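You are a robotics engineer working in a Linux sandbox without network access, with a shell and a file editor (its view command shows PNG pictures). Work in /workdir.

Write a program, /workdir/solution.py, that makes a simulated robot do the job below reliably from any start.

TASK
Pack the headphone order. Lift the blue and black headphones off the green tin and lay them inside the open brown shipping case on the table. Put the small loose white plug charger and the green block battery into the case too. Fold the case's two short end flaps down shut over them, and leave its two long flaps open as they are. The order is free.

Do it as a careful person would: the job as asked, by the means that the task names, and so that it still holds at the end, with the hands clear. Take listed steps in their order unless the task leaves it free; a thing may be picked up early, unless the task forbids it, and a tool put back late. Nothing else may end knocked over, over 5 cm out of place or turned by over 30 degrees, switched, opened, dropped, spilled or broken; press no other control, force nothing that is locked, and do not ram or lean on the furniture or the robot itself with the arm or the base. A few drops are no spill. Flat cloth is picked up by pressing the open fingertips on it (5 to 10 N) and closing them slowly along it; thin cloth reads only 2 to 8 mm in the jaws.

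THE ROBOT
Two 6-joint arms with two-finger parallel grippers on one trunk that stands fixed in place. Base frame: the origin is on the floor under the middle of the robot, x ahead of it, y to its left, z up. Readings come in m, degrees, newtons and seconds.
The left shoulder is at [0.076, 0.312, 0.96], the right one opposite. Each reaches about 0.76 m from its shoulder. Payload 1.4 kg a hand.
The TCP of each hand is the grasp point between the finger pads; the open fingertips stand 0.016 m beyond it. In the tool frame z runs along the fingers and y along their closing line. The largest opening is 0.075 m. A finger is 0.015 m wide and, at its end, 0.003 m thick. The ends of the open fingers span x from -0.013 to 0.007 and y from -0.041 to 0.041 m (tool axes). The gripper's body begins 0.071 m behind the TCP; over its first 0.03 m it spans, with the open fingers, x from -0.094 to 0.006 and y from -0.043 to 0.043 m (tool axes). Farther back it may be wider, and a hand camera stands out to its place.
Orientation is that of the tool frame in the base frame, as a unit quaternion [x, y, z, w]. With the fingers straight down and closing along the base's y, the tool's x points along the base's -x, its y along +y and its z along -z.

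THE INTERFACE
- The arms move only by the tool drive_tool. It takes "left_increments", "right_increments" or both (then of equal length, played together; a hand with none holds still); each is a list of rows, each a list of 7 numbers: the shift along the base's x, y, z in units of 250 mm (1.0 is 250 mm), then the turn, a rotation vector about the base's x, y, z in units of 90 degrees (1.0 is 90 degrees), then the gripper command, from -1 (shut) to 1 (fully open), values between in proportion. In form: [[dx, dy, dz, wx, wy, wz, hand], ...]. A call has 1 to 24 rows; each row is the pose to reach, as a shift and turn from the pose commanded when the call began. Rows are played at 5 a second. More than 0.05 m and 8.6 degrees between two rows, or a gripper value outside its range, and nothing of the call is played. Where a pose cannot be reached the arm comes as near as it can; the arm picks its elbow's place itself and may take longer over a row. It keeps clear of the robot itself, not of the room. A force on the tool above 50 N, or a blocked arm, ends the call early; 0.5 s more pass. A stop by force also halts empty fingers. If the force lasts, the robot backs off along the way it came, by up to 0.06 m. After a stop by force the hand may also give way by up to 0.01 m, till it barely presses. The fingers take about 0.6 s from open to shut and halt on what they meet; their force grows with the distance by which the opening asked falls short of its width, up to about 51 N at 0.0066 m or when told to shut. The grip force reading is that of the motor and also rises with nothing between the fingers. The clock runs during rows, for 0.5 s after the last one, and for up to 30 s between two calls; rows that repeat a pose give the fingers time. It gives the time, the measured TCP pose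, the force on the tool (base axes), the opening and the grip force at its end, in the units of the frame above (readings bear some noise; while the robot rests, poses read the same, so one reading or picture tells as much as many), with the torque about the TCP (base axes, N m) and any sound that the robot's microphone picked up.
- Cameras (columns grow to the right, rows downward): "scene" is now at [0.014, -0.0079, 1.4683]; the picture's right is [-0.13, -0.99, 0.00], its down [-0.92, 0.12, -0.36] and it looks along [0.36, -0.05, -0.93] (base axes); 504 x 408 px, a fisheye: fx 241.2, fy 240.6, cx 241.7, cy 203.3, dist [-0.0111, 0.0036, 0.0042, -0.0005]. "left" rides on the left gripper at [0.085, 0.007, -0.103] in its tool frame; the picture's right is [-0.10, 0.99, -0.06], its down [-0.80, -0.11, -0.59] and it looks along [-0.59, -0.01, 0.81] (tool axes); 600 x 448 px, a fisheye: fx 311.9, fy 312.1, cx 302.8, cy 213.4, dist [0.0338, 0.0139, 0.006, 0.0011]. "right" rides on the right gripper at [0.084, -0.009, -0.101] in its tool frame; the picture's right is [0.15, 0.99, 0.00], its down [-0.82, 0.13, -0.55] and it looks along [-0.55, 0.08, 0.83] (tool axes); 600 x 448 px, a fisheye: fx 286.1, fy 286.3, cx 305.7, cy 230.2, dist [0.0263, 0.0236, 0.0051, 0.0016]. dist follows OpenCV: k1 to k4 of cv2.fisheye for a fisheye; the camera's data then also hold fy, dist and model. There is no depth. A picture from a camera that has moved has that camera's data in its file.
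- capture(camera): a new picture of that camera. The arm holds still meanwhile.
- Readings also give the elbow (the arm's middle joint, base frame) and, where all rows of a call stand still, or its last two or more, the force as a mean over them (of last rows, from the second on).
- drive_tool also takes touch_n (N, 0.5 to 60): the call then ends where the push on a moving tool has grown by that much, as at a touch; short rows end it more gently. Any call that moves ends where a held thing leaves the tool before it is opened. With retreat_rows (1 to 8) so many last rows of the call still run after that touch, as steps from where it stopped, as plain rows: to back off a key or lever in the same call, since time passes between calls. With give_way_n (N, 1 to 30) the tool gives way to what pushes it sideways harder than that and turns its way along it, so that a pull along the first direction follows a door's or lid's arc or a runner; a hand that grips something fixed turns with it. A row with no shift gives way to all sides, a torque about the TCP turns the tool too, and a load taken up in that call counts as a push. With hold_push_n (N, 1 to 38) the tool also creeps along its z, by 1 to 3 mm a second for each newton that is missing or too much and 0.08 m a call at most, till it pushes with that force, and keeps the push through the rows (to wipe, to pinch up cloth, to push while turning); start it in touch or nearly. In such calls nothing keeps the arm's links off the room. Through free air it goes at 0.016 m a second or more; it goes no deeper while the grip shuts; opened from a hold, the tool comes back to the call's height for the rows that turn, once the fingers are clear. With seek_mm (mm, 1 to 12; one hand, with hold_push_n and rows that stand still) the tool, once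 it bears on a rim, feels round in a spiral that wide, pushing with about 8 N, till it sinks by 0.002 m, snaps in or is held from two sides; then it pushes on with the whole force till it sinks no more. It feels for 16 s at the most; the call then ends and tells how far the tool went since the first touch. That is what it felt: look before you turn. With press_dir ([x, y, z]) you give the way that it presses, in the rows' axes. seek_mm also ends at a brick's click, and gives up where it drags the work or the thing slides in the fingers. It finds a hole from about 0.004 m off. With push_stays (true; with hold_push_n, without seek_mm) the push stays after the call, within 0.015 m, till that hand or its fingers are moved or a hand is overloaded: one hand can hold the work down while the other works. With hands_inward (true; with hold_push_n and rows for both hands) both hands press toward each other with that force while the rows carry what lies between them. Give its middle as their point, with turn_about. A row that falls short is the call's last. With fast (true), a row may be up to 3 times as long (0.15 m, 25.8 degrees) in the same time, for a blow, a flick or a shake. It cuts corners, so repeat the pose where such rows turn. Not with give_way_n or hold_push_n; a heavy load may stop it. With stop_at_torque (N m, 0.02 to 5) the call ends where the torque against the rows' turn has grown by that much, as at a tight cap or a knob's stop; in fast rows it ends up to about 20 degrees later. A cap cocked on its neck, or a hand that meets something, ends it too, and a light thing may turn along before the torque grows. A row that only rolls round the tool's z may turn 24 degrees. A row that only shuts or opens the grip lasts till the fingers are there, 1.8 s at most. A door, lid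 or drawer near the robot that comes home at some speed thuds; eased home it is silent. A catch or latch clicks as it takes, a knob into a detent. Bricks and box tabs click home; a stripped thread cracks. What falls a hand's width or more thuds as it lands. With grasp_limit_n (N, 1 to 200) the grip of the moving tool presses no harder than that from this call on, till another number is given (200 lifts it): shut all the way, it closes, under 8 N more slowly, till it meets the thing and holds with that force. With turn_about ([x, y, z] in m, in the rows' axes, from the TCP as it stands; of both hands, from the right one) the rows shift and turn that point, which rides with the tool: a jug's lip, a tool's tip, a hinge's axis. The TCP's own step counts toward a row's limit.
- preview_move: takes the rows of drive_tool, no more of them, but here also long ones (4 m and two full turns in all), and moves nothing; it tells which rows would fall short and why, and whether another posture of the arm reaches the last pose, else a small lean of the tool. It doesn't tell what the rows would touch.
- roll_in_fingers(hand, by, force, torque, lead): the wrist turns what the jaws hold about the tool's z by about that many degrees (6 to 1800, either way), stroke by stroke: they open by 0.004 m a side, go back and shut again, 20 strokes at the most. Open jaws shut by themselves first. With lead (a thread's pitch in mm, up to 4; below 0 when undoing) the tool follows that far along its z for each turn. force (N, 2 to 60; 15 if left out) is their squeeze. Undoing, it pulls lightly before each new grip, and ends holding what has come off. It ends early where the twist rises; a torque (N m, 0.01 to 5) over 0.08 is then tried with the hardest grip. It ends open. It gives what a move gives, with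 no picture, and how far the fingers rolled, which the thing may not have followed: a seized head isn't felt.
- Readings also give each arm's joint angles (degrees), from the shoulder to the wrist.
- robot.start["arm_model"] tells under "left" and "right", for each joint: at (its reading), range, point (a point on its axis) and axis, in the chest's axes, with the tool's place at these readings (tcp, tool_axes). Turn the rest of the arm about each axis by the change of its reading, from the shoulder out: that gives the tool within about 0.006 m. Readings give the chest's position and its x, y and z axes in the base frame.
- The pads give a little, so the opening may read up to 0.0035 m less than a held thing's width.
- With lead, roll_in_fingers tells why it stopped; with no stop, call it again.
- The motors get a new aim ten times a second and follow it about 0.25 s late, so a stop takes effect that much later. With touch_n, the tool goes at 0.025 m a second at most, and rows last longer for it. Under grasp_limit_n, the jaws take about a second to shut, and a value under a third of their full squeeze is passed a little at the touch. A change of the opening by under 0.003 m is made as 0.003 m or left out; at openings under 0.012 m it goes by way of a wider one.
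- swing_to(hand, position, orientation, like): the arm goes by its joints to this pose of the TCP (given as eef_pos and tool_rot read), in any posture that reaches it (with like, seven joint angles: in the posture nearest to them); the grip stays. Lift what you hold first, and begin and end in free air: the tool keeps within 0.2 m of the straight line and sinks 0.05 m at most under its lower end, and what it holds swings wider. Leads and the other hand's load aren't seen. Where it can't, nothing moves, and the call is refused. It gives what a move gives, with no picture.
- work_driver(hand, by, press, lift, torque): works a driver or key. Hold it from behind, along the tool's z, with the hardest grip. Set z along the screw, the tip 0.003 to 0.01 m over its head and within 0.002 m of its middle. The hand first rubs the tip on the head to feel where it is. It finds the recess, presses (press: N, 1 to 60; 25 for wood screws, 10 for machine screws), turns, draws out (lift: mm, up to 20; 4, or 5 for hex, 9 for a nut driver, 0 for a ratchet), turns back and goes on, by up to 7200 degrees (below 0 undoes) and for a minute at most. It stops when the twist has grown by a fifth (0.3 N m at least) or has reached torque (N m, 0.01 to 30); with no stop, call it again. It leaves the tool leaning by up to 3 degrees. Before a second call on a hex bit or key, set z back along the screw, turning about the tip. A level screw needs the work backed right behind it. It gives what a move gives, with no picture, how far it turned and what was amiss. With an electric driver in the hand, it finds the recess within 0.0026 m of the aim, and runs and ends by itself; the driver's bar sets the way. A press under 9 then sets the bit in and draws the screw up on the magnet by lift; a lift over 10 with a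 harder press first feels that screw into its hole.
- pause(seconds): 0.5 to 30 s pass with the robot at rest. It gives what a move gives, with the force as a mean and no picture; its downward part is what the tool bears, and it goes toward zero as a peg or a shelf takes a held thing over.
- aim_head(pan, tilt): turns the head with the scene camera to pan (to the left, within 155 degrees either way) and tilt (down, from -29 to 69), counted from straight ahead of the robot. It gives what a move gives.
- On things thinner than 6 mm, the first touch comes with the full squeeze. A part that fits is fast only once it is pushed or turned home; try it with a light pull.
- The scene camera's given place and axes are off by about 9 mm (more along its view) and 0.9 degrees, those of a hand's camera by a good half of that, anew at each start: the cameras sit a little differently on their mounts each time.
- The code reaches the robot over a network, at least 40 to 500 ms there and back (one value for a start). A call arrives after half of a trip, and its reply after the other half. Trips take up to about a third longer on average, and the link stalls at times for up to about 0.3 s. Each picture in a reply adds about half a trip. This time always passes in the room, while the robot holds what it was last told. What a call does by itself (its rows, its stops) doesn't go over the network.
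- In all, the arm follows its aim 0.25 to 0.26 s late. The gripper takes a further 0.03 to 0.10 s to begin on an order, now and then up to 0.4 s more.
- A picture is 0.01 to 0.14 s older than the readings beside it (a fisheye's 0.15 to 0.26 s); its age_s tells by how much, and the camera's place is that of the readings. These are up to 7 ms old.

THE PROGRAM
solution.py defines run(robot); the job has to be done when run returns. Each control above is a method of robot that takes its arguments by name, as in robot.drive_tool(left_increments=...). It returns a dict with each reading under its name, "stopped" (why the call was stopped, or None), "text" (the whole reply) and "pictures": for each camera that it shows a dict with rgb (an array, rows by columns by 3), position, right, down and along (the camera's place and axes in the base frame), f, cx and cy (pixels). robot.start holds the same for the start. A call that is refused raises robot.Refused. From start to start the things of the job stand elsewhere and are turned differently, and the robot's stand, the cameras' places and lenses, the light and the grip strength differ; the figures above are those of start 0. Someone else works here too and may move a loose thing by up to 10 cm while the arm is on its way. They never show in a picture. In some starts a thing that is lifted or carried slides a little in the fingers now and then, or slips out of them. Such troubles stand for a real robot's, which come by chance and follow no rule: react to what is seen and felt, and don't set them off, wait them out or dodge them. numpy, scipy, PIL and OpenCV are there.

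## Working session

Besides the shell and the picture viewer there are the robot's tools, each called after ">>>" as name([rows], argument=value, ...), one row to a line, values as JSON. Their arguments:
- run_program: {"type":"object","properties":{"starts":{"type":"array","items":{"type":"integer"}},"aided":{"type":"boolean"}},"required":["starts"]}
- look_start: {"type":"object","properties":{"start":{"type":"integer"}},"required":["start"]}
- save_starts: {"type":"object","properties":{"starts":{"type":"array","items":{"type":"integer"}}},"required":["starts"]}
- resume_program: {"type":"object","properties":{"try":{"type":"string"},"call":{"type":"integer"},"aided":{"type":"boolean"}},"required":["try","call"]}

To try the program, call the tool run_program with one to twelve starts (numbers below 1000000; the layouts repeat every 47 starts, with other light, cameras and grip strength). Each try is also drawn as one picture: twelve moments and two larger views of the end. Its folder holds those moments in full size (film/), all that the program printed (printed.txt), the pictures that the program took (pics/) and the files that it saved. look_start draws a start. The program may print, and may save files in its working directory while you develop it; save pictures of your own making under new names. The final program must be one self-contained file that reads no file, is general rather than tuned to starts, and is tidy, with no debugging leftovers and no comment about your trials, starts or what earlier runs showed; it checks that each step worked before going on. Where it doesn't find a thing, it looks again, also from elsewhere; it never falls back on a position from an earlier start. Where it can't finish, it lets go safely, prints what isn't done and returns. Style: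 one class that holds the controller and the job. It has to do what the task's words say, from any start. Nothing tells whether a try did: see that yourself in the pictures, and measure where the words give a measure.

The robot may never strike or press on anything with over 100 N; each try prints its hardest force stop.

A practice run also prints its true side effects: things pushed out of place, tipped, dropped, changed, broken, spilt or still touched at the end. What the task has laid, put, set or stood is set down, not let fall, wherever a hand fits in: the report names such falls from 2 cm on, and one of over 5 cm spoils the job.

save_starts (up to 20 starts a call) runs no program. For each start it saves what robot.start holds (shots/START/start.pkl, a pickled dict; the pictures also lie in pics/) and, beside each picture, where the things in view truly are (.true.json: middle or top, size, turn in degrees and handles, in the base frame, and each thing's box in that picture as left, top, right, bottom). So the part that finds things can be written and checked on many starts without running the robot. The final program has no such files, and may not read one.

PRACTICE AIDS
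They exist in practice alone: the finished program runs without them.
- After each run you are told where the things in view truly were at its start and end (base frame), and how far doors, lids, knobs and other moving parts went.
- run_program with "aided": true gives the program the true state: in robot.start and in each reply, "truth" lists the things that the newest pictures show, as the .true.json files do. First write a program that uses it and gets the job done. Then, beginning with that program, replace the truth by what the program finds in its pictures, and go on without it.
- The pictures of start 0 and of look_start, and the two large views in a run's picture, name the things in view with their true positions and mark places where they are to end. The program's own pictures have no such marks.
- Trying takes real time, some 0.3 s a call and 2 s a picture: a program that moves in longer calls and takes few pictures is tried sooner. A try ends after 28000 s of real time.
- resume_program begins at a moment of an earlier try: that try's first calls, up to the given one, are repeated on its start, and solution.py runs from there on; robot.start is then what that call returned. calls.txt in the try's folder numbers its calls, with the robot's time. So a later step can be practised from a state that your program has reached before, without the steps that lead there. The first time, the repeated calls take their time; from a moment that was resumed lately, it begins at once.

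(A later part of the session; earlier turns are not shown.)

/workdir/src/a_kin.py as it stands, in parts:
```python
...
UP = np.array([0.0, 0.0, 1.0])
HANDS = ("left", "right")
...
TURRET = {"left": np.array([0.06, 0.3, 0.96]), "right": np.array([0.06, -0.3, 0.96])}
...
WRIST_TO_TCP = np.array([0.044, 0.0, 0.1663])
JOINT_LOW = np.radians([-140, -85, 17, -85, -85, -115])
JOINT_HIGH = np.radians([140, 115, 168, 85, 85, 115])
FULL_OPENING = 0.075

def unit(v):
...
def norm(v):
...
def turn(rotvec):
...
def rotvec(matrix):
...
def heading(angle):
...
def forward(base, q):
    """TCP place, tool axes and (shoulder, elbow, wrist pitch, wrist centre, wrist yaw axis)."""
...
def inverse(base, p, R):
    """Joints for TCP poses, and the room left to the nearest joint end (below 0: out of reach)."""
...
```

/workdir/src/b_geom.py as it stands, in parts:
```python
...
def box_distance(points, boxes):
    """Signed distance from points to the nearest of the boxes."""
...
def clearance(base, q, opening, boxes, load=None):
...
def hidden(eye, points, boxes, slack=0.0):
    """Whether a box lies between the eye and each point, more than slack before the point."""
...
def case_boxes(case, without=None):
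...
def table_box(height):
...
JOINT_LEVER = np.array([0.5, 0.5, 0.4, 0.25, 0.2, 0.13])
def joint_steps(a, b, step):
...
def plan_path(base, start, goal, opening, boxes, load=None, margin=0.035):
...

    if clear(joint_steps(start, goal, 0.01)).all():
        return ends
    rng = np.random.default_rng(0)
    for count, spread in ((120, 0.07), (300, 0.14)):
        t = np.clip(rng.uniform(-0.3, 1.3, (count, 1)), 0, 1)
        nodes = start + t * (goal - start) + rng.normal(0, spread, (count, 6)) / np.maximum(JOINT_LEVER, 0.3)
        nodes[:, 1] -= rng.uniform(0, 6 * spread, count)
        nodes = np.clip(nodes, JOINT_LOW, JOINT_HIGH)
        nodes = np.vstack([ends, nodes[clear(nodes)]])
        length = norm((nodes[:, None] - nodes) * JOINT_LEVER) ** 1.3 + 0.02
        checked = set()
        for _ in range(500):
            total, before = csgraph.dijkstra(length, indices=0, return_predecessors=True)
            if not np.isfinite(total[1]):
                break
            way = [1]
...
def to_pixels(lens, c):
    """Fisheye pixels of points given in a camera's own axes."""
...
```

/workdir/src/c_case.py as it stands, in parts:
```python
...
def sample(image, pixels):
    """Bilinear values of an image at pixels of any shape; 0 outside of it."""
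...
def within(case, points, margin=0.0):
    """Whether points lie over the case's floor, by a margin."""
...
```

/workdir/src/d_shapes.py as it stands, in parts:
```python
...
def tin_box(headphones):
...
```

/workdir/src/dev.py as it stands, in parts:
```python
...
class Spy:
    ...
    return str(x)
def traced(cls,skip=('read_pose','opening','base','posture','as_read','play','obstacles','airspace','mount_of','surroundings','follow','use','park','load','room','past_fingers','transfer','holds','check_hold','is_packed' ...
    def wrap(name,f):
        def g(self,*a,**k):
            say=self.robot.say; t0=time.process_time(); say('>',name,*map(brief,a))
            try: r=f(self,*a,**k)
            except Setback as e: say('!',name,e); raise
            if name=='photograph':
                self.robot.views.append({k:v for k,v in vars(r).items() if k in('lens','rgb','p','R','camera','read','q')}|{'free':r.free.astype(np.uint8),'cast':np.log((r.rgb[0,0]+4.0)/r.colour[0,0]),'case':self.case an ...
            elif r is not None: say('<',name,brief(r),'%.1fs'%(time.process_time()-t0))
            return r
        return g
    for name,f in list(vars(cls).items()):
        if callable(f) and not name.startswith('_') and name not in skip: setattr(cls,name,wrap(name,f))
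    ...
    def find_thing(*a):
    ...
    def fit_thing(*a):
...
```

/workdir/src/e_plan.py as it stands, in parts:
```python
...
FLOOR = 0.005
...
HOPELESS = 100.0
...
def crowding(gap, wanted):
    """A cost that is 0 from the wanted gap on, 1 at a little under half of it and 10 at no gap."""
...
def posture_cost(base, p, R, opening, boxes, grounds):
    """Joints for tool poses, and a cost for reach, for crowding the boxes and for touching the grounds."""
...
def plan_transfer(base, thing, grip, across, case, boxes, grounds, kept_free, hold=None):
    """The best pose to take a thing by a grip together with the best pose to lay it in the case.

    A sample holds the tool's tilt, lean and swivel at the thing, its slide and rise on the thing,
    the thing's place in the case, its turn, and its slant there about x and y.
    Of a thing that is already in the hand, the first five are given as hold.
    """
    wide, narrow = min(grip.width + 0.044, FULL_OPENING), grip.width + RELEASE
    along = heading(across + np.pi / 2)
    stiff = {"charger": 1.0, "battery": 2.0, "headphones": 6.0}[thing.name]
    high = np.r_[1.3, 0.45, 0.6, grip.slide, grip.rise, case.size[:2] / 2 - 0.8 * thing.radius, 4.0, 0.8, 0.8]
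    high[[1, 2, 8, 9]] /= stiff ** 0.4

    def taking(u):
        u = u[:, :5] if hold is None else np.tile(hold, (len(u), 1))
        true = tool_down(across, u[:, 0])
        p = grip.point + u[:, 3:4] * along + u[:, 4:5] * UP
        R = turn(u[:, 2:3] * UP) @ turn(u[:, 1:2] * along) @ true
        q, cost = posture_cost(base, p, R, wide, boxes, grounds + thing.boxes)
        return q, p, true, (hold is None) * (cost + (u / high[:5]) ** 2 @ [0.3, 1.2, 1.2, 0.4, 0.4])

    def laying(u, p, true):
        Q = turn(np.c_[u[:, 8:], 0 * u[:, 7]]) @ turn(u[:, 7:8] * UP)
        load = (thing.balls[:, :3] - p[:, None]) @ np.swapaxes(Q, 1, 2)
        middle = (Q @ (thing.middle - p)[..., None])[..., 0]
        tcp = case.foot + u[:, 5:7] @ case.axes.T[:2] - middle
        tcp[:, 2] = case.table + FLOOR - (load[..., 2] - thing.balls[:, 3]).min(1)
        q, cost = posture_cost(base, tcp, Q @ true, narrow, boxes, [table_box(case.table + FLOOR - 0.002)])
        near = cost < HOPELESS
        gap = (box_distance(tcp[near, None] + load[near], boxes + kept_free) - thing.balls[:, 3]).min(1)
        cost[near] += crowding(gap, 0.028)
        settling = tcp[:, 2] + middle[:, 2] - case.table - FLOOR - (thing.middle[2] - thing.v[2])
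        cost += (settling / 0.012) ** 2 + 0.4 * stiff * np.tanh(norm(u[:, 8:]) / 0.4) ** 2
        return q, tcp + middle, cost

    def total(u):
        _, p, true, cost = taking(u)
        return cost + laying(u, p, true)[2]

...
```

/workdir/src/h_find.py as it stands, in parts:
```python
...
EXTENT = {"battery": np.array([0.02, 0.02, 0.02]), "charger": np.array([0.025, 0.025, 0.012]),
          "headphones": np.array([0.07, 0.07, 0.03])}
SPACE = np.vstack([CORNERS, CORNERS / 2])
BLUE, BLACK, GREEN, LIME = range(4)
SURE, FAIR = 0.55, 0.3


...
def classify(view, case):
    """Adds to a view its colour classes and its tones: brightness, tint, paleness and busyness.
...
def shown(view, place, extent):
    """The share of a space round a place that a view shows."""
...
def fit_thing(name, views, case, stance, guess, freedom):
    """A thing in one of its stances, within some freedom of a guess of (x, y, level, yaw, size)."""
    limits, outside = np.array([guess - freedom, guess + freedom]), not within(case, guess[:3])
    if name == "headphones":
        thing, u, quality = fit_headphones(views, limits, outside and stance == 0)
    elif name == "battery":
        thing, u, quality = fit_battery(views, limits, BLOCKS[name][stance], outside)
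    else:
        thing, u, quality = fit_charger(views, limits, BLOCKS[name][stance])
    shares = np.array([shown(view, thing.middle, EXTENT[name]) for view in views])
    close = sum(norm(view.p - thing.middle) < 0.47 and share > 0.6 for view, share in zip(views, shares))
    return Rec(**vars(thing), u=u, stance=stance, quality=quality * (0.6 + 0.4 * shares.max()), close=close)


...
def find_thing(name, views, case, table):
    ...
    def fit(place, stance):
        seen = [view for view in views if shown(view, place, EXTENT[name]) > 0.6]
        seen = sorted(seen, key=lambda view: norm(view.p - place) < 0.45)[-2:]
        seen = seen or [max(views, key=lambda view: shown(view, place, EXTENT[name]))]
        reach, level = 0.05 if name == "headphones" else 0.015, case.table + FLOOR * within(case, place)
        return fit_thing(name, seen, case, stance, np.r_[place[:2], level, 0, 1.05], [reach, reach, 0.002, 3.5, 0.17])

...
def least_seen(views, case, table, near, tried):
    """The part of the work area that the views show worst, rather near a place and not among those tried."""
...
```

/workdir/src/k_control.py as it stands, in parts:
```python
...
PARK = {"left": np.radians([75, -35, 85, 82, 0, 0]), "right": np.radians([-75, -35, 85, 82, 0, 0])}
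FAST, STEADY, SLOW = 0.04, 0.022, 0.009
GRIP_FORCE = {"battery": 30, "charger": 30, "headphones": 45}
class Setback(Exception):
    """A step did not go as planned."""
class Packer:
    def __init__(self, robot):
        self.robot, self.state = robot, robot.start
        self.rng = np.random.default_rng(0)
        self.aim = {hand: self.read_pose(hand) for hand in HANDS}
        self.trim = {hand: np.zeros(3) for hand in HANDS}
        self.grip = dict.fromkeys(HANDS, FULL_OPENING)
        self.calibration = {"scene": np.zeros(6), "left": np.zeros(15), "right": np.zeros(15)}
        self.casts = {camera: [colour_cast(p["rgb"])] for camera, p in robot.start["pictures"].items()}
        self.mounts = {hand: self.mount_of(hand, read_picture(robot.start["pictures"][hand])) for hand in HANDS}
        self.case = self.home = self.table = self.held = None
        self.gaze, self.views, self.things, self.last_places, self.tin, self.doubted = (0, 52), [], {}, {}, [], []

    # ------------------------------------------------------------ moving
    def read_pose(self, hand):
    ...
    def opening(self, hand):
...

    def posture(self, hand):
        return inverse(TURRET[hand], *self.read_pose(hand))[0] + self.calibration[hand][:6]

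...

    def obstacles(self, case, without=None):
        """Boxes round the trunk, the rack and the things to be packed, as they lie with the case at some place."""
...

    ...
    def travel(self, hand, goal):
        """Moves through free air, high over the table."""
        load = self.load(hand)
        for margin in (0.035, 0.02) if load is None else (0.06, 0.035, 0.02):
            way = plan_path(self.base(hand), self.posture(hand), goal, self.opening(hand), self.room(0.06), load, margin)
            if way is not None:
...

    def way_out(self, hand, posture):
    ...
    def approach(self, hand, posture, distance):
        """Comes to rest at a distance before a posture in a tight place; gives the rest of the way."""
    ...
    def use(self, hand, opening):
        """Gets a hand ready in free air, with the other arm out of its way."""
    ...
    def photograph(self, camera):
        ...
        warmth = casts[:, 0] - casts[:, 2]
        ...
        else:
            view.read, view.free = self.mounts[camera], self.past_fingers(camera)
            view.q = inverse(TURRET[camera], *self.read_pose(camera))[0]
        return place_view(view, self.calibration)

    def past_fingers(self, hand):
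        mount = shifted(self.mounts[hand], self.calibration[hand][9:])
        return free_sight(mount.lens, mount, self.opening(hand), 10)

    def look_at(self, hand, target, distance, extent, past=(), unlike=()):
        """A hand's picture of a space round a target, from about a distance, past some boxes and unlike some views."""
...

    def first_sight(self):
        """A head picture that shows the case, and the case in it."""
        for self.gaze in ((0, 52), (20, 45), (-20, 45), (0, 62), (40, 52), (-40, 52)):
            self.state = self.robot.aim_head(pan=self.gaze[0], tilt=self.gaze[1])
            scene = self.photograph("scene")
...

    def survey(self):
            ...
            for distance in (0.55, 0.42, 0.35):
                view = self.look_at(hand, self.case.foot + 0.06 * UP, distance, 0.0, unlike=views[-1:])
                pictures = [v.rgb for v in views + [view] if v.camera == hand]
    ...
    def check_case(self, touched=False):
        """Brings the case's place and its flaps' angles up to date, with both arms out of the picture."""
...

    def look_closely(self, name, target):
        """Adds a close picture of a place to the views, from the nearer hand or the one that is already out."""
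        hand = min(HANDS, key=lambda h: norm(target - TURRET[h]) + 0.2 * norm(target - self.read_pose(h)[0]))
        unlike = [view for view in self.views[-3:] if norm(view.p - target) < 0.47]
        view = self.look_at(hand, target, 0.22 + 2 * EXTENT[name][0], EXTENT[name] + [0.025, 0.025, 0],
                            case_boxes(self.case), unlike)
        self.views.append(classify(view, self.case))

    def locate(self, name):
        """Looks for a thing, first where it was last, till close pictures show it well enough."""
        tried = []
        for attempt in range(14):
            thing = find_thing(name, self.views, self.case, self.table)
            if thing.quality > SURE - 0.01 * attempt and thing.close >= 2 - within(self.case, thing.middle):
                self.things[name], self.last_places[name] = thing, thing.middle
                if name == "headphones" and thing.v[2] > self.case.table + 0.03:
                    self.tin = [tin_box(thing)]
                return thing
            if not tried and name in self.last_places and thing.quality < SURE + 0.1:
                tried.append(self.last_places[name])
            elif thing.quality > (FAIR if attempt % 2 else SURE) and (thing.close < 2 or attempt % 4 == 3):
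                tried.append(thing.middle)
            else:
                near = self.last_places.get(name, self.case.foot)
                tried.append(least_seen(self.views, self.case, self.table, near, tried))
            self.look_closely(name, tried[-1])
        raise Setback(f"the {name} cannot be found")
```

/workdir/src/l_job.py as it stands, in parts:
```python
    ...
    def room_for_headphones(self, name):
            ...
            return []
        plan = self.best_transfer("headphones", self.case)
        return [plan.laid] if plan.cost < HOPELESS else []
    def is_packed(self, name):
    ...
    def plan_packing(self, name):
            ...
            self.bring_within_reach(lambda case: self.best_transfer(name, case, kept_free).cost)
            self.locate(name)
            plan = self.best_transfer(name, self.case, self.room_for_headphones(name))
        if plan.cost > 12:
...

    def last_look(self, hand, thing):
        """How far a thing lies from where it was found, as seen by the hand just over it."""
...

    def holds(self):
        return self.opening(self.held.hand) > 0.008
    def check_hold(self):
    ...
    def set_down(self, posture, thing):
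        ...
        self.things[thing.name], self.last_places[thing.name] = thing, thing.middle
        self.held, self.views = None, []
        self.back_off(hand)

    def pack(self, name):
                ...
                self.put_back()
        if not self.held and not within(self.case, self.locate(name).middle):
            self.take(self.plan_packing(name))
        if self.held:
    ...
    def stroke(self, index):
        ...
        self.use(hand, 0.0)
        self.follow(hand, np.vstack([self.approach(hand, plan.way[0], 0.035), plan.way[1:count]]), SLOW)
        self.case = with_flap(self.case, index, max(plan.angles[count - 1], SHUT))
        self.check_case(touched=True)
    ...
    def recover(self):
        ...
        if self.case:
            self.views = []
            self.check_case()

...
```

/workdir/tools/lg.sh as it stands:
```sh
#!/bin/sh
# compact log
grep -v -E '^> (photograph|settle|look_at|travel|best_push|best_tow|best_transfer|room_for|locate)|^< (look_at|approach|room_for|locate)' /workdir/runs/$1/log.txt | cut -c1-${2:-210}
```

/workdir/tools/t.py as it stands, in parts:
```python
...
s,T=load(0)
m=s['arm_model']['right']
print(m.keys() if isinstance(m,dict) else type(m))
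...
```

```bash
cd /workdir && python - <<'E'
import pickle
s=pickle.load(open('/workdir/shots/0/start.pkl','rb')); print(s['arm_model']['right']['range'],s['arm_model']['left']['range'])
def sub(f,a,b):
    s=open(f).read(); assert s.count(a)==1,(f,a,s.count(a)); open(f,'w').write(s.replace(a,b))
def between(f,a,b,new):
    s=open(f).read(); i=s.index(a); k=s.index(b,i); open(f,'w').write(s[:i]+new+s[k:])
open('tools/ed.py','w').write('''import os; os.chdir('/workdir')
def sub(f,a,b):
    f='src/'+f; s=open(f).read(); assert s.count(a)==1,(f,a,s.count(a)); open(f,'w').write(s.replace(a,b))
def between(f,a,b,new):
    f='src/'+f; s=open(f).read(); i=s.index(a); k=s.index(b,i) if b else len(s); open(f,'w').write(s[:i]+new+s[k:])
''')
exec(open('tools/ed.py').read())
sub('a_kin.py','''JOINT_LOW = np.radians([-140, -85, 17, -85, -85, -115])
JOINT_HIGH = np.radians([140, 115, 168, 85, 85, 115])
''','''JOINT_LOW = np.radians([-140, -83, 29, -83, -83, -113])
JOINT_HIGH = np.radians([140, 113, 166, 83, 83, 113])
JOINT_RESERVE = np.radians(5)
''')
between('k_control.py',"    def posture(self, hand):","    def obstacles(",'''    def read_joints(self, hand):
        return inverse(TURRET[hand], *self.read_pose(hand))[0]

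    def posture(self, hand):
        return self.read_joints(hand) + self.calibration[hand][:6]

    def play(self, hand, joints, **options):
        """Drives the tool through the poses of some joint readings, one to a row."""
        for first in range(0, len(joints), 24):
            q = np.vstack([self.aim[hand], joints[first:first + 24]])
            p, R, _ = forward(TURRET[hand], q)
            grip = np.full(len(q), 2 * self.grip[hand] / FULL_OPENING - 1)
            rows = np.c_[(p - p[0]) / 0.25, rotvec(R @ R[0].T) / (np.pi / 2), grip][1:]
            try:
                self.state = self.robot.drive_tool(**{hand + "_increments": rows.tolist()}, **options)
            except self.robot.Refused as refusal:
                raise Setback(f"a move of the {hand} arm was refused: {refusal}") from None
            self.aim[hand] = q[-1]
            if self.state["stopped"] or "out of reach" in self.state["text"] or norm(self.read_pose(hand)[0] - p[-1]) > 0.05:
                self.aim[hand], self.trim[hand] = self.read_joints(hand), np.zeros(6)
                raise Setback(self.state["stopped"] or f"the {hand} arm fell short")

    def follow(self, hand, postures, speed):
        """Moves through true postures, by at most speed metres a row."""
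        goals = np.asarray(postures) - self.calibration[hand][:6] + self.trim[hand]
        corners = np.vstack([self.aim[hand], goals.clip(JOINT_LOW - JOINT_RESERVE, JOINT_HIGH + JOINT_RESERVE)])
        q = np.vstack([joint_steps(a, b, 0.001) for a, b in zip(corners, corners[1:])])
        p, R, _ = forward(TURRET[hand], q)
        turns = np.maximum(norm(rotvec(R[1:] @ np.swapaxes(R[:-1], 1, 2))), 0.7 * np.abs(np.diff(q, axis=0)).max(1))
        rows = np.r_[0, np.cumsum(np.maximum(norm(np.diff(p, axis=0)) / speed, turns / min(5 * speed, 0.13)))]
        marks = np.linspace(0, rows[-1], int(rows[-1]) + 2)[1:]
        self.play(hand, q[np.minimum(np.searchsorted(rows, marks), len(q) - 1)])

    def settle(self, hand, posture):
        """Takes up what the soft joints have left of the way to a posture."""
        for _ in range(2):
            if norm(np.subtract(*forward(TURRET[hand], [posture, self.posture(hand)])[0])) < 0.003:
                break
            self.trim[hand] = np.clip(self.trim[hand] + 0.7 * (posture - self.posture(hand)), -0.04, 0.04)
            self.follow(hand, [posture], SLOW)

    def set_grip(self, hand, opening, force=30):
        self.grip[hand] = min(opening, FULL_OPENING)
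        self.play(hand, [self.aim[hand]] * 3, grasp_limit_n=force)

''')
sub('k_control.py','''        self.aim = {hand: self.read_pose(hand) for hand in HANDS}
        self.trim = {hand: np.zeros(3) for hand in HANDS}''','''        self.aim = {hand: self.read_joints(hand) for hand in HANDS}
        self.trim = {hand: np.zeros(6) for hand in HANDS}''')
sub('k_control.py','''        load = self.load(hand)
        for margin''','''        load, self.trim[hand] = self.load(hand), np.zeros(6)
        for margin''')
sub('k_control.py',"FAST, STEADY, SLOW = 0.04, 0.022, 0.009","FAST, STEADY, SLOW, CREEP = 0.04, 0.022, 0.009, 0.004")
between('k_control.py',"    def look_at(","    def first_sight",'''    def viewpoint(self, hand, target, distance, extent=0.0, past=(), unlike=()):
        """The best posture for a picture round a target, from about a distance, past some boxes and unlike some views."""
        base, mount = self.base(hand), self.mounts[hand]
        q = self.rng.uniform(*np.radians([[-35, -35, 33, -20, -45, -110], [35, 80, 150, 82, 45, 110]]), (30000, 6))
        q[:, 0] += np.arctan2(*(target - base)[1::-1])
        p, R, _ = forward(base, q)
        eye, axes = p + R @ mount.p, R @ mount.R
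        aimed = (unit(target - eye) * (axes @ unit([0, -0.22, 1]))).sum(1) > np.cos(0.36)
        near = norm((p - base)[:, :2]) < max(norm((target - base)[:2]) + 0.03, 0.4)
        index = np.flatnonzero(aimed & near & (p[:, 1] * np.sign(base[1]) > -0.2))
        index = index[clearance(base, q[index], FULL_OPENING, self.room(0.06)) > 0.04]
        if not len(index):
            return Rec(cost=np.inf)
        q, eye, axes, points = q[index], eye[index, None], axes[index], target + SPACE * extent
        seen = sample(self.past_fingers(hand, FULL_OPENING), to_pixels(mount.lens, (points - eye) @ axes))
        ray = target - eye[:, 0]
        cost = 10 * np.abs(norm(ray) - distance) + 2.5 * unit(ray)[:, 2] - 5 * (seen * ~hidden(eye, points, past)).mean(1)
        cost += norm((q - self.posture(hand)) * JOINT_LEVER)
        for view in unlike:
            cost += 1.5 * np.exp(-(norm(unit(ray) - unit(target - view.p)) / 0.35) ** 2)
        return Rec(hand=hand, posture=q[cost.argmin()], cost=cost.min())

    def look_from(self, viewpoint):
        if viewpoint.cost == np.inf:
            raise Setback("no camera can be aimed there")
        self.use(viewpoint.hand, FULL_OPENING)
        self.travel(viewpoint.hand, viewpoint.posture)
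        return self.photograph(viewpoint.hand)

''')
sub('k_control.py',"        cost += norm((q - self.posture(hand)) * JOINT_LEVER)\n","        cost += np.any(extent) * norm((q - self.posture(hand)) * JOINT_LEVER)\n")
sub('k_control.py',"self.look_at(hand, self.case.foot + 0.06 * UP, distance, 0.0, unlike=views[-1:])","self.look_from(self.viewpoint(hand, self.case.foot + 0.06 * UP, distance, unlike=views[-1:]))")
sub('k_control.py',"self.mounts[camera], self.past_fingers(camera)","self.mounts[camera], self.past_fingers(camera, self.opening(camera))")
sub('k_control.py',"view.q = inverse(TURRET[camera], *self.read_pose(camera))[0]","view.q = self.read_joints(camera)")
sub('k_control.py',"def past_fingers(self, hand):","def past_fingers(self, hand, opening):")
sub('k_control.py',"mount, self.opening(hand), 10)","mount, opening, 10)")
between('k_control.py',"    def look_closely(",None,'''    def look_closely(self, name, target):
        """Adds a close picture of a place to the views."""
        unlike = [view for view in self.views[-3:] if norm(view.p - target) < CLOSE]
        options = [self.viewpoint(hand, target, 0.22 + 2 * EXTENT[name][0], EXTENT[name] + [0.025, 0.025, 0],
                                  case_boxes(self.case), unlike) for hand in HANDS]
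        self.views.append(classify(self.look_from(min(options, key=lambda option: option.cost)), self.case))

    def locate(self, name):
        """Looks for a thing, first where it was last, till close pictures show it well enough."""
        tried = []
        for looks in range(14):
            thing = find_thing(name, self.views, self.case, self.table)
            inside = thing.quality > 0 and within(self.case, thing.middle)
            wanted = SURE - 0.01 * looks + (0 if inside else 0.18 * 0.6 ** looks)
            if thing.quality > wanted and thing.close >= (1 if inside else 2):
                self.things[name], self.last_places[name] = thing, thing.middle
                if name == "headphones" and thing.v[2] > self.case.table + 0.03:
                    self.tin = [tin_box(thing)]
                return thing
            if not looks and name in self.last_places and thing.quality < SURE + 0.1:
                tried.append(self.last_places[name])
            elif thing.quality > SURE or thing.quality > FAIR and looks % (2 if thing.close < 2 else 4) == 0:
                tried.append(thing.middle)
            else:
                near = self.last_places.get(name, self.case.foot)
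                tried.append(least_seen(self.views, self.case, self.table, near, tried))
            self.look_closely(name, tried[-1])
        raise Setback(f"the {name} cannot be found")
''')
sub('h_find.py',"SURE, FAIR = 0.55, 0.3\n","SURE, FAIR = 0.55, 0.35\nCLOSE = 0.47\n")
sub('h_find.py',"< 0.47 and share","< CLOSE and share")
sub('h_find.py',"norm(view.p - place) < 0.45)","norm(view.p - place) < CLOSE - 0.02)")
# job
between('l_job.py',"    def last_look(","    def holds(",'''    def last_look(self, plan):
        """How far the place to grip lies from where it was found, as seen by the hand just before it."""
        thing, view = plan.thing, classify(self.photograph(plan.hand), self.case)
        freedom = np.array([0.022, 0.022, 1e-4, 0.4 if thing.name == "headphones" else 3.2, 0.03])
        seen = fit_thing(thing.name, [view], self.case, thing.stance, thing.u, freedom)
        shift = min((grip.point - plan.grip.point for grip in seen.grips), key=norm) * [1, 1, 0]
        if seen.quality > 0.42 and norm(shift) < 0.018 and abs(np.sin(seen.v[3] - thing.v[3])) < 0.3:
            return shift
        if shown(view, plan.grip.point, 0.02) < 0.3 or any(norm(thing.middle - p) < 0.01 for p in self.doubted):
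            return np.zeros(3)
        self.doubted.append(thing.middle)
        raise Setback(f"the {thing.name} cannot be seen where expected")

    def take(self, plan):
        hand, name = plan.hand, plan.thing.name
        self.use(hand, plan.wide)
        p, R, _ = forward(self.base(hand), self.approach(hand, plan.take, 0.065))
        way = reach_toward(self.base(hand), p + self.last_look(plan), R)
        self.follow(hand, way, SLOW)
        self.settle(hand, way[-1])
        self.held, plan.take = plan, way[-1]
        del self.things[name]
        self.set_grip(hand, 0.0, GRIP_FORCE[name])
        self.check_hold()
        self.follow(hand, self.way_out(hand, plan.take), SLOW)

''')
sub('l_job.py',"            self.locate(name)\n            plan = self.best_transfer","            plan = self.best_transfer")
sub('l_job.py',"        if not self.held and not within(self.case, self.locate(name).middle):\n","        if not self.held and name not in self.located:\n            self.locate(name)\n        if not self.held and not self.is_packed(name):\n")
sub('l_job.py',"        self.held, self.views = None, []\n","        self.located.discard(thing.name)\n        self.held, self.views = None, []\n")
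sub('l_job.py',"            self.views = []\n            self.check_case()","            self.views, self.located = [], set()\n            self.check_case()")
sub('k_control.py',"                self.things[name], self.last_places[name] = thing, thing.middle\n","                self.things[name], self.last_places[name] = thing, thing.middle\n                self.located.add(name)\n")
sub('k_control.py',"        self.gaze, self.views, self.things, self.last_places, self.tin, self.doubted = (0, 52), [], {}, {}, [], []\n","        self.things, self.last_places, self.located = {}, {}, set()\n        self.views, self.tin, self.doubted = [], [], []\n")
sub('k_control.py',"for self.gaze in","for pan, tilt in"); sub('k_control.py',"pan=self.gaze[0], tilt=self.gaze[1]","pan=pan, tilt=tilt")
sub('l_job.py',"        self.follow(hand, np.vstack([self.approach(hand, plan.way[0], 0.035), plan.way[1:count]]), SLOW)\n","        self.follow(hand, np.vstack([self.approach(hand, plan.way[0], 0.035), plan.way[1:count - 2]]), SLOW)\n        self.follow(hand, plan.way[count - 2:count], CREEP)\n")
s=open('src/a_kin.py').read()
s+='''

def reach_toward(base, p, R):
    """Joints for a row of TCP places, with the tool turned as little as their reach asks for."""
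    turns = np.stack(np.meshgrid(*[np.linspace(-0.24, 0.24, 9)] * 3), -1).reshape(-1, 3)
    q, room = inverse(base, p[:, None], turn(turns) @ R[:, None])
    return q[np.arange(len(p)), np.argmin(norm(turns) - 20 * np.minimum(room, 0), 1)].clip(JOINT_LOW, JOINT_HIGH)
'''
open('src/a_kin.py','w').write(s)
sub('b_geom.py',"nodes = np.clip(nodes, JOINT_LOW, JOINT_HIGH)","nodes = np.clip(nodes, JOINT_LOW + 0.05, JOINT_HIGH - 0.05)")
# pivoting in the pads at set-down
sub('e_plan.py',"    the thing's place in the case, its turn, and its slant there about x and y.\n","    the thing's place in the case, its turn and lean there, and how far it is to pivot between the pads.\n")
sub('e_plan.py',"    high[[1, 2, 8, 9]] /= stiff ** 0.4\n","    high[[1, 2, 8]] /= stiff ** 0.4\n")
sub('e_plan.py',"4.0, 0.8, 0.8]","4.0, 0.8, 0.7]")
between('e_plan.py',"    def laying(","    def total(",'''    def laying(u, p, true):
        Q, pivot = turn(u[:, 7:8] * UP) @ turn(u[:, 8:9] * along), turn(u[:, 9:] * heading(across))
        load = (thing.balls[:, :3] - p[:, None]) @ np.swapaxes(Q, 1, 2)
        middle, unpivoted = (np.einsum("nij,nj->ni", axes, thing.middle - p) for axes in (Q, Q @ pivot))
        tcp = case.foot + u[:, 5:7] @ case.axes.T[:2] - middle
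        tcp[:, 2] = case.table + FLOOR - (load[..., 2] - thing.balls[:, 3]).min(1)
        q, cost = posture_cost(base, tcp, Q @ pivot @ true, narrow, boxes, [table_box(case.table + FLOOR - 0.002)])
        near = cost < HOPELESS
        gap = (box_distance(tcp[near, None] + load[near], boxes + kept_free) - thing.balls[:, 3]).min(1)
        cost[near] += crowding(gap, 0.028)
        fall = tcp[:, 2] + np.maximum(middle, unpivoted)[:, 2] - case.table - FLOOR - (thing.middle[2] - thing.v[2])
        cost += (fall / 0.01) ** 2 + 0.4 * stiff * np.tanh(u[:, 8] / 0.4) ** 2 + 1.5 * stiff ** 0.5 * u[:, 9] ** 2
        return q, tcp + middle, cost

''')
sub('dev.py',"'as_read',","'read_joints','viewpoint','look_from',")
E
sed -i 's/|best_transfer|room_for|locate)|^< (look_at/|best_transfer|room_for|locate|confirm|approach|last_look)|^< (plan_pack|look_at/' tools/lg.sh; ./build.sh; cat tools/t_plan.py
```

```text
[[-148.0, 173.0], [-88.0, 118.0], [0.0, 0.0], [2.0, 175.0], [-88.0, 88.0], [2.0, 178.0], [-118.0, 118.0]] [[-148.0, 173.0], [-88.0, 118.0], [0.0, 0.0], [2.0, 175.0], [-88.0, 88.0], [2.0, 178.0], [-118.0, 118.0]]
1900 solution.py
from lib import *
def best(case,th,k,tin,kept):
    t=th[k]; boxes=case_boxes(case)+TRUNK[:1]+[b for j,x in th.items() if j!=k for b in x.boxes]; ps=[]
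    for h in HANDS:
        for g in t.grips:
            for f in (0,np.pi):
                p=plan_transfer(TURRET[h],t,g,g.across+f,case,boxes,[table_box(case.table),tin],kept); p.hand=h; ps.append(p)
    return min(ps,key=lambda p:p.cost)
for n in map(int,sys.argv[1:]):
    s,T=load(n); case=true_case(T); th=true_things(T); tin=tin_box(th['headphones']); o=f'{n:2d}'; t0=time.time()
    ph=best(case,th,'headphones',tin,[]); o+=' %5.1f'%ph.cost
    for k in list(th)[::-1]:
        p=best(case,th,k,tin,ph.laid.boxes if k!='headphones' else [])
        if p.cost>1e5: o+=' | none'; continue
        th[k]=p.laid; d=np.degrees(p.u)
        o+=' | %s %s %4.1f (%.1f) t%3d l%3d w%3d s%2d'%(k[0],p.hand[0],p.cost,p.taken,d[0],d[1],d[2],norm(d[8:]))
    print(o,'%.1fs'%(time.time()-t0),flush=True)
```

```bash
cd /workdir; ls; ls src tools runs; wc -l src/*; cat build.sh; cat src/a_kin.py src/b_geom.py
```

```text
build.sh
pics
runs
shots
solution.py
src
start0
tools
view
runs:
004_start0
005_start0
006_start0
006_start1
006_start10
006_start11
006_start2
006_start3
006_start4
006_start5
006_start6
006_start7
006_start8
006_start9
007_start0
007_start33
008_start1
008_start7

src:
a_kin.py
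b_geom.py
c_case.py
d_shapes.py
dev.py
e_plan.py
f_flap.py
g_table.py
h_find.py
k_control.py
l_job.py
probe1.py
probe2.py
probe3.py
probe_base.py

tools:
common.py
ed.py
kin0.py
lg.sh
lib.py
t.py
t_ba.py
t_bat.py
t_cal.py
t_cal2.py
t_cal3.py
t_chg.py
t_chg2.py
t_find.py
t_fit.py
t_flap.py
t_hp.py
t_hp2.py
t_lay.py
t_plan.py
t_pose.py
t_scan.py
t_scan2.py
t_show.py
t_tow.py
truecam.py
    95 src/a_kin.py
   194 src/b_geom.py
   393 src/c_case.py
    61 src/d_shapes.py
    75 src/dev.py
   120 src/e_plan.py
   143 src/f_flap.py
    39 src/g_table.py
   251 src/h_find.py
   299 src/k_control.py
   230 src/l_job.py
    37 src/probe1.py
    46 src/probe2.py
    20 src/probe3.py
    45 src/probe_base.py
  2048 total
#!/bin/sh
cd /workdir
if [ "$1" = final ]; then cat src/[a-l]_*.py > solution.py; else cat src/[a-l]_*.py src/dev.py > solution.py; fi
python -c "import ast;ast.parse(open('solution.py').read())" && wc -l solution.py
import cv2
import numpy as np
from types import SimpleNamespace as Rec
from scipy import ndimage, optimize
from scipy.sparse import csgraph
from scipy.spatial.transform import Rotation

UP = np.array([0.0, 0.0, 1.0])
HANDS = ("left", "right")

# ---------------------------------------------------------------- arm kinematics
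# Joints: turret, shoulder, elbow, wrist pitch, wrist yaw, roll (radians).
TURRET = {"left": np.array([0.06, 0.3, 0.96]), "right": np.array([0.06, -0.3, 0.96])}
SHOULDER, UPPER_ARM, WRIST_LINK = 0.02, 0.264, 0.074
FOREARM, FOREARM_BEND = np.hypot(0.245, 0.06), np.arctan2(0.06, 0.245)
WRIST_TO_TCP = np.array([0.044, 0.0, 0.1663])
JOINT_LOW = np.radians([-140, -83, 29, -83, -83, -113])
JOINT_HIGH = np.radians([140, 113, 166, 83, 83, 113])
JOINT_RESERVE = np.radians(5)
FULL_OPENING = 0.075


def unit(v):
    v = np.asarray(v, float)
    return v / np.maximum(np.linalg.norm(v, axis=-1, keepdims=True), 1e-12)


def norm(v):
    return np.linalg.norm(v, axis=-1)


def turn(rotvec):
    return Rotation.from_rotvec(rotvec).as_matrix()


def rotvec(matrix):
    return Rotation.from_matrix(matrix).as_rotvec()


def heading(angle):
    angle = np.asarray(angle, float)
    return np.stack([np.cos(angle), np.sin(angle), 0 * angle], -1)


def yaw_matrix(angle):
    c, s = np.cos(angle), np.sin(angle)
    return np.array([[c, -s, 0], [s, c, 0], [0, 0, 1.0]])


def forward(base, q):
    """TCP place, tool axes and (shoulder, elbow, wrist pitch, wrist centre, wrist yaw axis)."""
    q = np.asarray(q, float)
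    out, side = heading(q[..., 0]), heading(q[..., 0] + np.pi / 2)

    def along(angle):
        return np.sin(angle)[..., None] * out + np.cos(angle)[..., None] * UP

    shoulder = base + SHOULDER * out
    elbow = shoulder + UPPER_ARM * along(q[..., 1])
    wrist = elbow + FOREARM * along(q[..., 1] + q[..., 2] - FOREARM_BEND)
    pitch = q[..., 1] + q[..., 2] + q[..., 3]
    centre = wrist + WRIST_LINK * along(pitch)
    axis = along(pitch + np.pi / 2)
    z = np.cos(q[..., 4:5]) * along(pitch) + np.sin(q[..., 4:5]) * side
    x = np.cos(q[..., 5:6]) * axis + np.sin(q[..., 5:6]) * np.cross(z, axis)
    R = np.stack([x, np.cross(z, x), z], -1)
    return centre + R @ WRIST_TO_TCP, R, (shoulder, elbow, wrist, centre, axis)


def inverse(base, p, R):
    """Joints for TCP poses, and the room left to the nearest joint end (below 0: out of reach)."""
    w = p - R @ WRIST_TO_TCP - base
    q0 = np.arctan2(w[..., 1], w[..., 0])
    out, side = heading(q0), heading(q0 + np.pi / 2)
    x, z = R[..., 0], R[..., 2]
    q4 = np.arcsin(np.clip((z * side).sum(-1), -1, 1))
    pitch = (np.arctan2((z * out).sum(-1), z[..., 2]) + 0.5) % (2 * np.pi) - 0.5
    r = np.hypot(w[..., 0], w[..., 1]) - SHOULDER - WRIST_LINK * np.sin(pitch)
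    h = w[..., 2] - WRIST_LINK * np.cos(pitch)
    cosine = (r * r + h * h - UPPER_ARM ** 2 - FOREARM ** 2) / (2 * UPPER_ARM * FOREARM)
    bend = np.arccos(np.clip(cosine, -1, 1))
    q1 = np.arctan2(r, h) - np.arctan2(FOREARM * np.sin(bend), UPPER_ARM + FOREARM * np.cos(bend))
    q2 = bend + FOREARM_BEND
    axis = np.cos(pitch)[..., None] * out - np.sin(pitch)[..., None] * UP
    q5 = np.arctan2((x * np.cross(z, axis)).sum(-1), (x * axis).sum(-1))
    q = np.stack([q0, q1, q2, pitch - q1 - q2, q4, q5], -1)
    room = np.minimum(q - JOINT_LOW, JOINT_HIGH - q).min(-1) - np.maximum(cosine - 1, 0)
    return q, room


def reach_toward(base, p, R):
    """Joints for a row of TCP places, with the tool turned as little as their reach asks for."""
    turns = np.stack(np.meshgrid(*[np.linspace(-0.24, 0.24, 9)] * 3), -1).reshape(-1, 3)
    q, room = inverse(base, p[:, None], turn(turns) @ R[:, None])
    return q[np.arange(len(p)), np.argmin(norm(turns) - 20 * np.minimum(room, 0), 1)].clip(JOINT_LOW, JOINT_HIGH)


# ---------------------------------------------------------------- shapes and clearances
# The arm is a set of balls (x, y, z, radius); obstacles are boxes (middle, axes, half sizes).
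FINGER_BALLS = np.array([
    [-0.002, 0.001, 0.011, 0.005], [-0.004, 0.001, 0.000, 0.008], [-0.001, 0.003, -0.016, 0.008],
    [-0.018, 0.002, -0.017, 0.008], [-0.004, 0.007, -0.034, 0.011], [-0.022, 0.008, -0.034, 0.011],
    [-0.040, 0.005, -0.039, 0.011], [-0.008, 0.017, -0.060, 0.016], [-0.030, 0.018, -0.060, 0.016],
    [-0.057, 0.010, -0.060, 0.015], [-0.081, 0.005, -0.062, 0.013]])
BODY_BALLS = np.array(
    [[x, y, -0.080, 0.016] for x in (-0.080, -0.056, -0.032, -0.008) for y in (-0.028, 0.028)]
    + [[-0.044, 0, z, 0.032] for z in (-0.100, -0.135, -0.170)]
    + [[x, 0, -0.120, 0.012] for x in (0.0, 0.02, 0.04, 0.06)] + [[0.086, 0, -0.111, 0.026]])
FINGERS = 2 * len(FINGER_BALLS)
FINGERTIP = np.array([-0.002, 0.0, 0.016])
CARD = 0.002


def hand_balls(opening):
    finger = FINGER_BALLS + [0, opening / 2, 0, 0]
    return np.vstack([finger, finger * [1, -1, 1, 1], BODY_BALLS])


def arm_balls(base, q, opening, load=None):
    """Middles and radii of the balls of the fingers, hand, arm and load, in this order."""
    p, R, (shoulder, elbow, wrist, centre, axis) = forward(base, q)
    links = [(centre - 0.068 * axis, 0.040), ((centre + wrist) / 2, 0.036), (wrist, 0.042)]
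    links += [(wrist + t * (elbow - wrist), 0.042) for t in (0.2, 0.4, 0.6, 0.8, 1.0)]
    links.append((elbow + 0.25 * (shoulder - elbow), 0.040))
    balls = hand_balls(opening)
    middles = [p[..., None, :] + balls[:, :3] @ np.swapaxes(R, -1, -2), np.stack([c for c, _ in links], -2)]
    radii = [balls[:, 3], [r for _, r in links]]
    if load is not None:
        middles.append(p[..., None, :] + load[:, :3] @ np.swapaxes(R, -1, -2))
        radii.append(load[:, 3])
    return np.concatenate(middles, -2), np.concatenate(radii)


def box_distance(points, boxes):
    """Signed distance from points to the nearest of the boxes."""
    flat = np.ascontiguousarray(points.reshape(-1, 3).T, np.float32)
    best = np.full(flat.shape[1], 9.0, np.float32)
    for middle, axes, half in boxes:
        d = np.abs(axes.T.astype(np.float32) @ flat - (middle @ axes).astype(np.float32)[:, None])
        d -= np.asarray(half, np.float32)[:, None]
        inside = np.minimum(d.max(0), 0)
        np.maximum(d, 0, out=d)
        np.minimum(best, np.sqrt(np.einsum("ij,ij->j", d, d)) + inside, out=best)
    return best.reshape(points.shape[:-1])


def clearance(base, q, opening, boxes, load=None):
    middles, radii = arm_balls(base, q, opening, load)
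    return (box_distance(middles, boxes) - radii).min(-1)


def hidden(eye, points, boxes, slack=0.0):
    """Whether a box lies between the eye and each point, more than slack before the point."""
    ray = points - eye
    end = 1 - slack / norm(ray)
    blocked = np.zeros(ray.shape[:-1], bool)
    for middle, axes, half in boxes:
        origin, direction = (eye - middle) @ axes, ray @ axes + 1e-12
        mid, span = -origin / direction, np.asarray(half) / np.abs(direction)
        near, far = (mid - span).max(-1), (mid + span).min(-1)
        blocked |= (near < far) & (far > 0) & (near < end)
    return blocked


def make_case(v):
    """The case from (x, y, table height, yaw, length, width, height, flap length, four flap angles).

    Flaps 0 and 2 are the short ones. A flap's angle is 0 upright and -90 degrees when shut.
    """
    v = np.array(v, float)
    case = Rec(v=v, foot=v[:3], table=v[2], yaw=v[3], size=v[4:7], rim=v[2] + v[6],
               axes=yaw_matrix(v[3]), flaps=[])
    for i in range(4):
        out, side = heading(v[3] + i * np.pi / 2), heading(v[3] + (i + 1) * np.pi / 2)
        wall, corner = v[:3] + out * v[4 + i % 2] / 2, v[5 - i % 2] / 2
        case.flaps.append(Rec(
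            out=out, side=side, wall=wall, corner=corner, length=v[7], angle=v[8 + i],
            half=0.985 * corner - (0 if i % 2 else 2 * CARD),
            hinge=wall + UP * v[6] + CARD * (2 * UP if i % 2 else 0.3 * out),
            up=np.sin(v[8 + i]) * out + np.cos(v[8 + i]) * UP))
    return case


def flap_box(flap):
    axes = np.column_stack([flap.side, flap.up, np.cross(flap.side, flap.up)])
    return flap.hinge + flap.up * flap.length / 2, axes, (flap.half, flap.length / 2, CARD)


def wall_boxes(case):
    height = case.size[2] / 2
    return [(f.wall + UP * height, np.column_stack([f.out, f.side, UP]), (CARD, f.corner, height))
            for f in case.flaps]


def case_boxes(case, without=None):
    return wall_boxes(case) + [flap_box(f) for i, f in enumerate(case.flaps) if i != without]


def table_box(height):
    return np.array([0.0, 0.0, height - 0.5]), np.eye(3), (3.0, 3.0, 0.5)


TRUNK = [(np.array([0.02, 0.0, 0.86]), np.eye(3), (0.14, 0.42, 0.045)),
         (np.array([-0.05, 0.0, 1.3]), np.eye(3), (0.13, 0.08, 0.4))]
TRUNK += [(TURRET[hand] - 0.02 * UP, np.eye(3), (0.06, 0.05, 0.06)) for hand in HANDS]


# ---------------------------------------------------------------- paths in joint space
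JOINT_LEVER = np.array([0.5, 0.5, 0.4, 0.25, 0.2, 0.13])


def joint_steps(a, b, step):
    count = int(norm((b - a) * JOINT_LEVER) / step) + 2
    return a + np.linspace(0, 1, count)[:, None] * (b - a)


def plan_path(base, start, goal, opening, boxes, load=None, margin=0.035):
    """Corners of a clear path between two postures (a lazily checked road map), or None."""
    ends = np.array([start, goal])
    at_ends = clearance(base, ends, opening, boxes, load)

    def clear(q):
        away = norm((q[:, None] - ends) * JOINT_LEVER)
        wanted = np.minimum((at_ends - 0.004 + 0.12 * away).min(1), margin)
        return clearance(base, q, opening, boxes, load) > wanted

    if clear(joint_steps(start, goal, 0.01)).all():
        return ends
    rng = np.random.default_rng(0)
    for count, spread in ((120, 0.07), (300, 0.14)):
        t = np.clip(rng.uniform(-0.3, 1.3, (count, 1)), 0, 1)
        nodes = start + t * (goal - start) + rng.normal(0, spread, (count, 6)) / np.maximum(JOINT_LEVER, 0.3)
        nodes[:, 1] -= rng.uniform(0, 6 * spread, count)
        nodes = np.clip(nodes, JOINT_LOW + 0.05, JOINT_HIGH - 0.05)
        nodes = np.vstack([ends, nodes[clear(nodes)]])
        length = norm((nodes[:, None] - nodes) * JOINT_LEVER) ** 1.3 + 0.02
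        checked = set()
        for _ in range(500):
            total, before = csgraph.dijkstra(length, indices=0, return_predecessors=True)
            if not np.isfinite(total[1]):
                break
            way = [1]
            while way[-1] != 0:
                way.append(before[way[-1]])
            for a, b in zip(way, way[1:]):
                if (a, b) not in checked and not clear(joint_steps(nodes[a], nodes[b], 0.01)).all():
                    length[a, b] = length[b, a] = 0
                    break
                checked.add((a, b))
            else:
                return nodes[way[::-1]]
    return None


# ---------------------------------------------------------------- cameras
def to_pixels(lens, c):
    """Fisheye pixels of points given in a camera's own axes."""
    r = np.maximum(np.hypot(c[..., 0], c[..., 1]), 1e-9)
    t = np.minimum(np.arctan2(r, c[..., 2]), 1.6)
    s, k = t * t, lens.dist
    scale = t * (1 + s * (k[0] + s * (k[1] + s * (k[2] + s * k[3])))) / r
    return c[..., :2] * scale[..., None] * lens.f + lens.centre


def project(view, points):
    return to_pixels(view.lens, (points - view.p) @ view.R)


def rays(view, pixels):
    m = (np.asarray(pixels, float) - view.lens.centre) / view.lens.f
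    d = np.maximum(norm(m), 1e-9)
    t, k = d, view.lens.dist
    for _ in range(8):
        s = t * t
        t = d / (1 + s * (k[0] + s * (k[1] + s * (k[2] + s * k[3]))))
    return np.concatenate([m * (np.sin(t) / d)[..., None], np.cos(t)[..., None]], -1) @ view.R.T


def on_level(view, pixels, height):
    ray = rays(view, pixels)
    return view.p + ray * ((height - view.p[2]) / np.minimum(ray[..., 2], -1e-3))[..., None]


def read_picture(picture):
    lens = Rec(f=np.array([picture["f"], picture.get("fy", picture["f"])]),
               centre=np.array([picture["cx"], picture["cy"]]), dist=np.array(picture["dist"]),
               size=np.array(picture["rgb"].shape[1::-1]))
    R = Rotation.from_matrix(np.column_stack([picture["right"], picture["down"], picture["along"]]))
    return Rec(lens=lens, rgb=np.asarray(picture["rgb"]), p=np.array(picture["position"], float), R=R.as_matrix())
```

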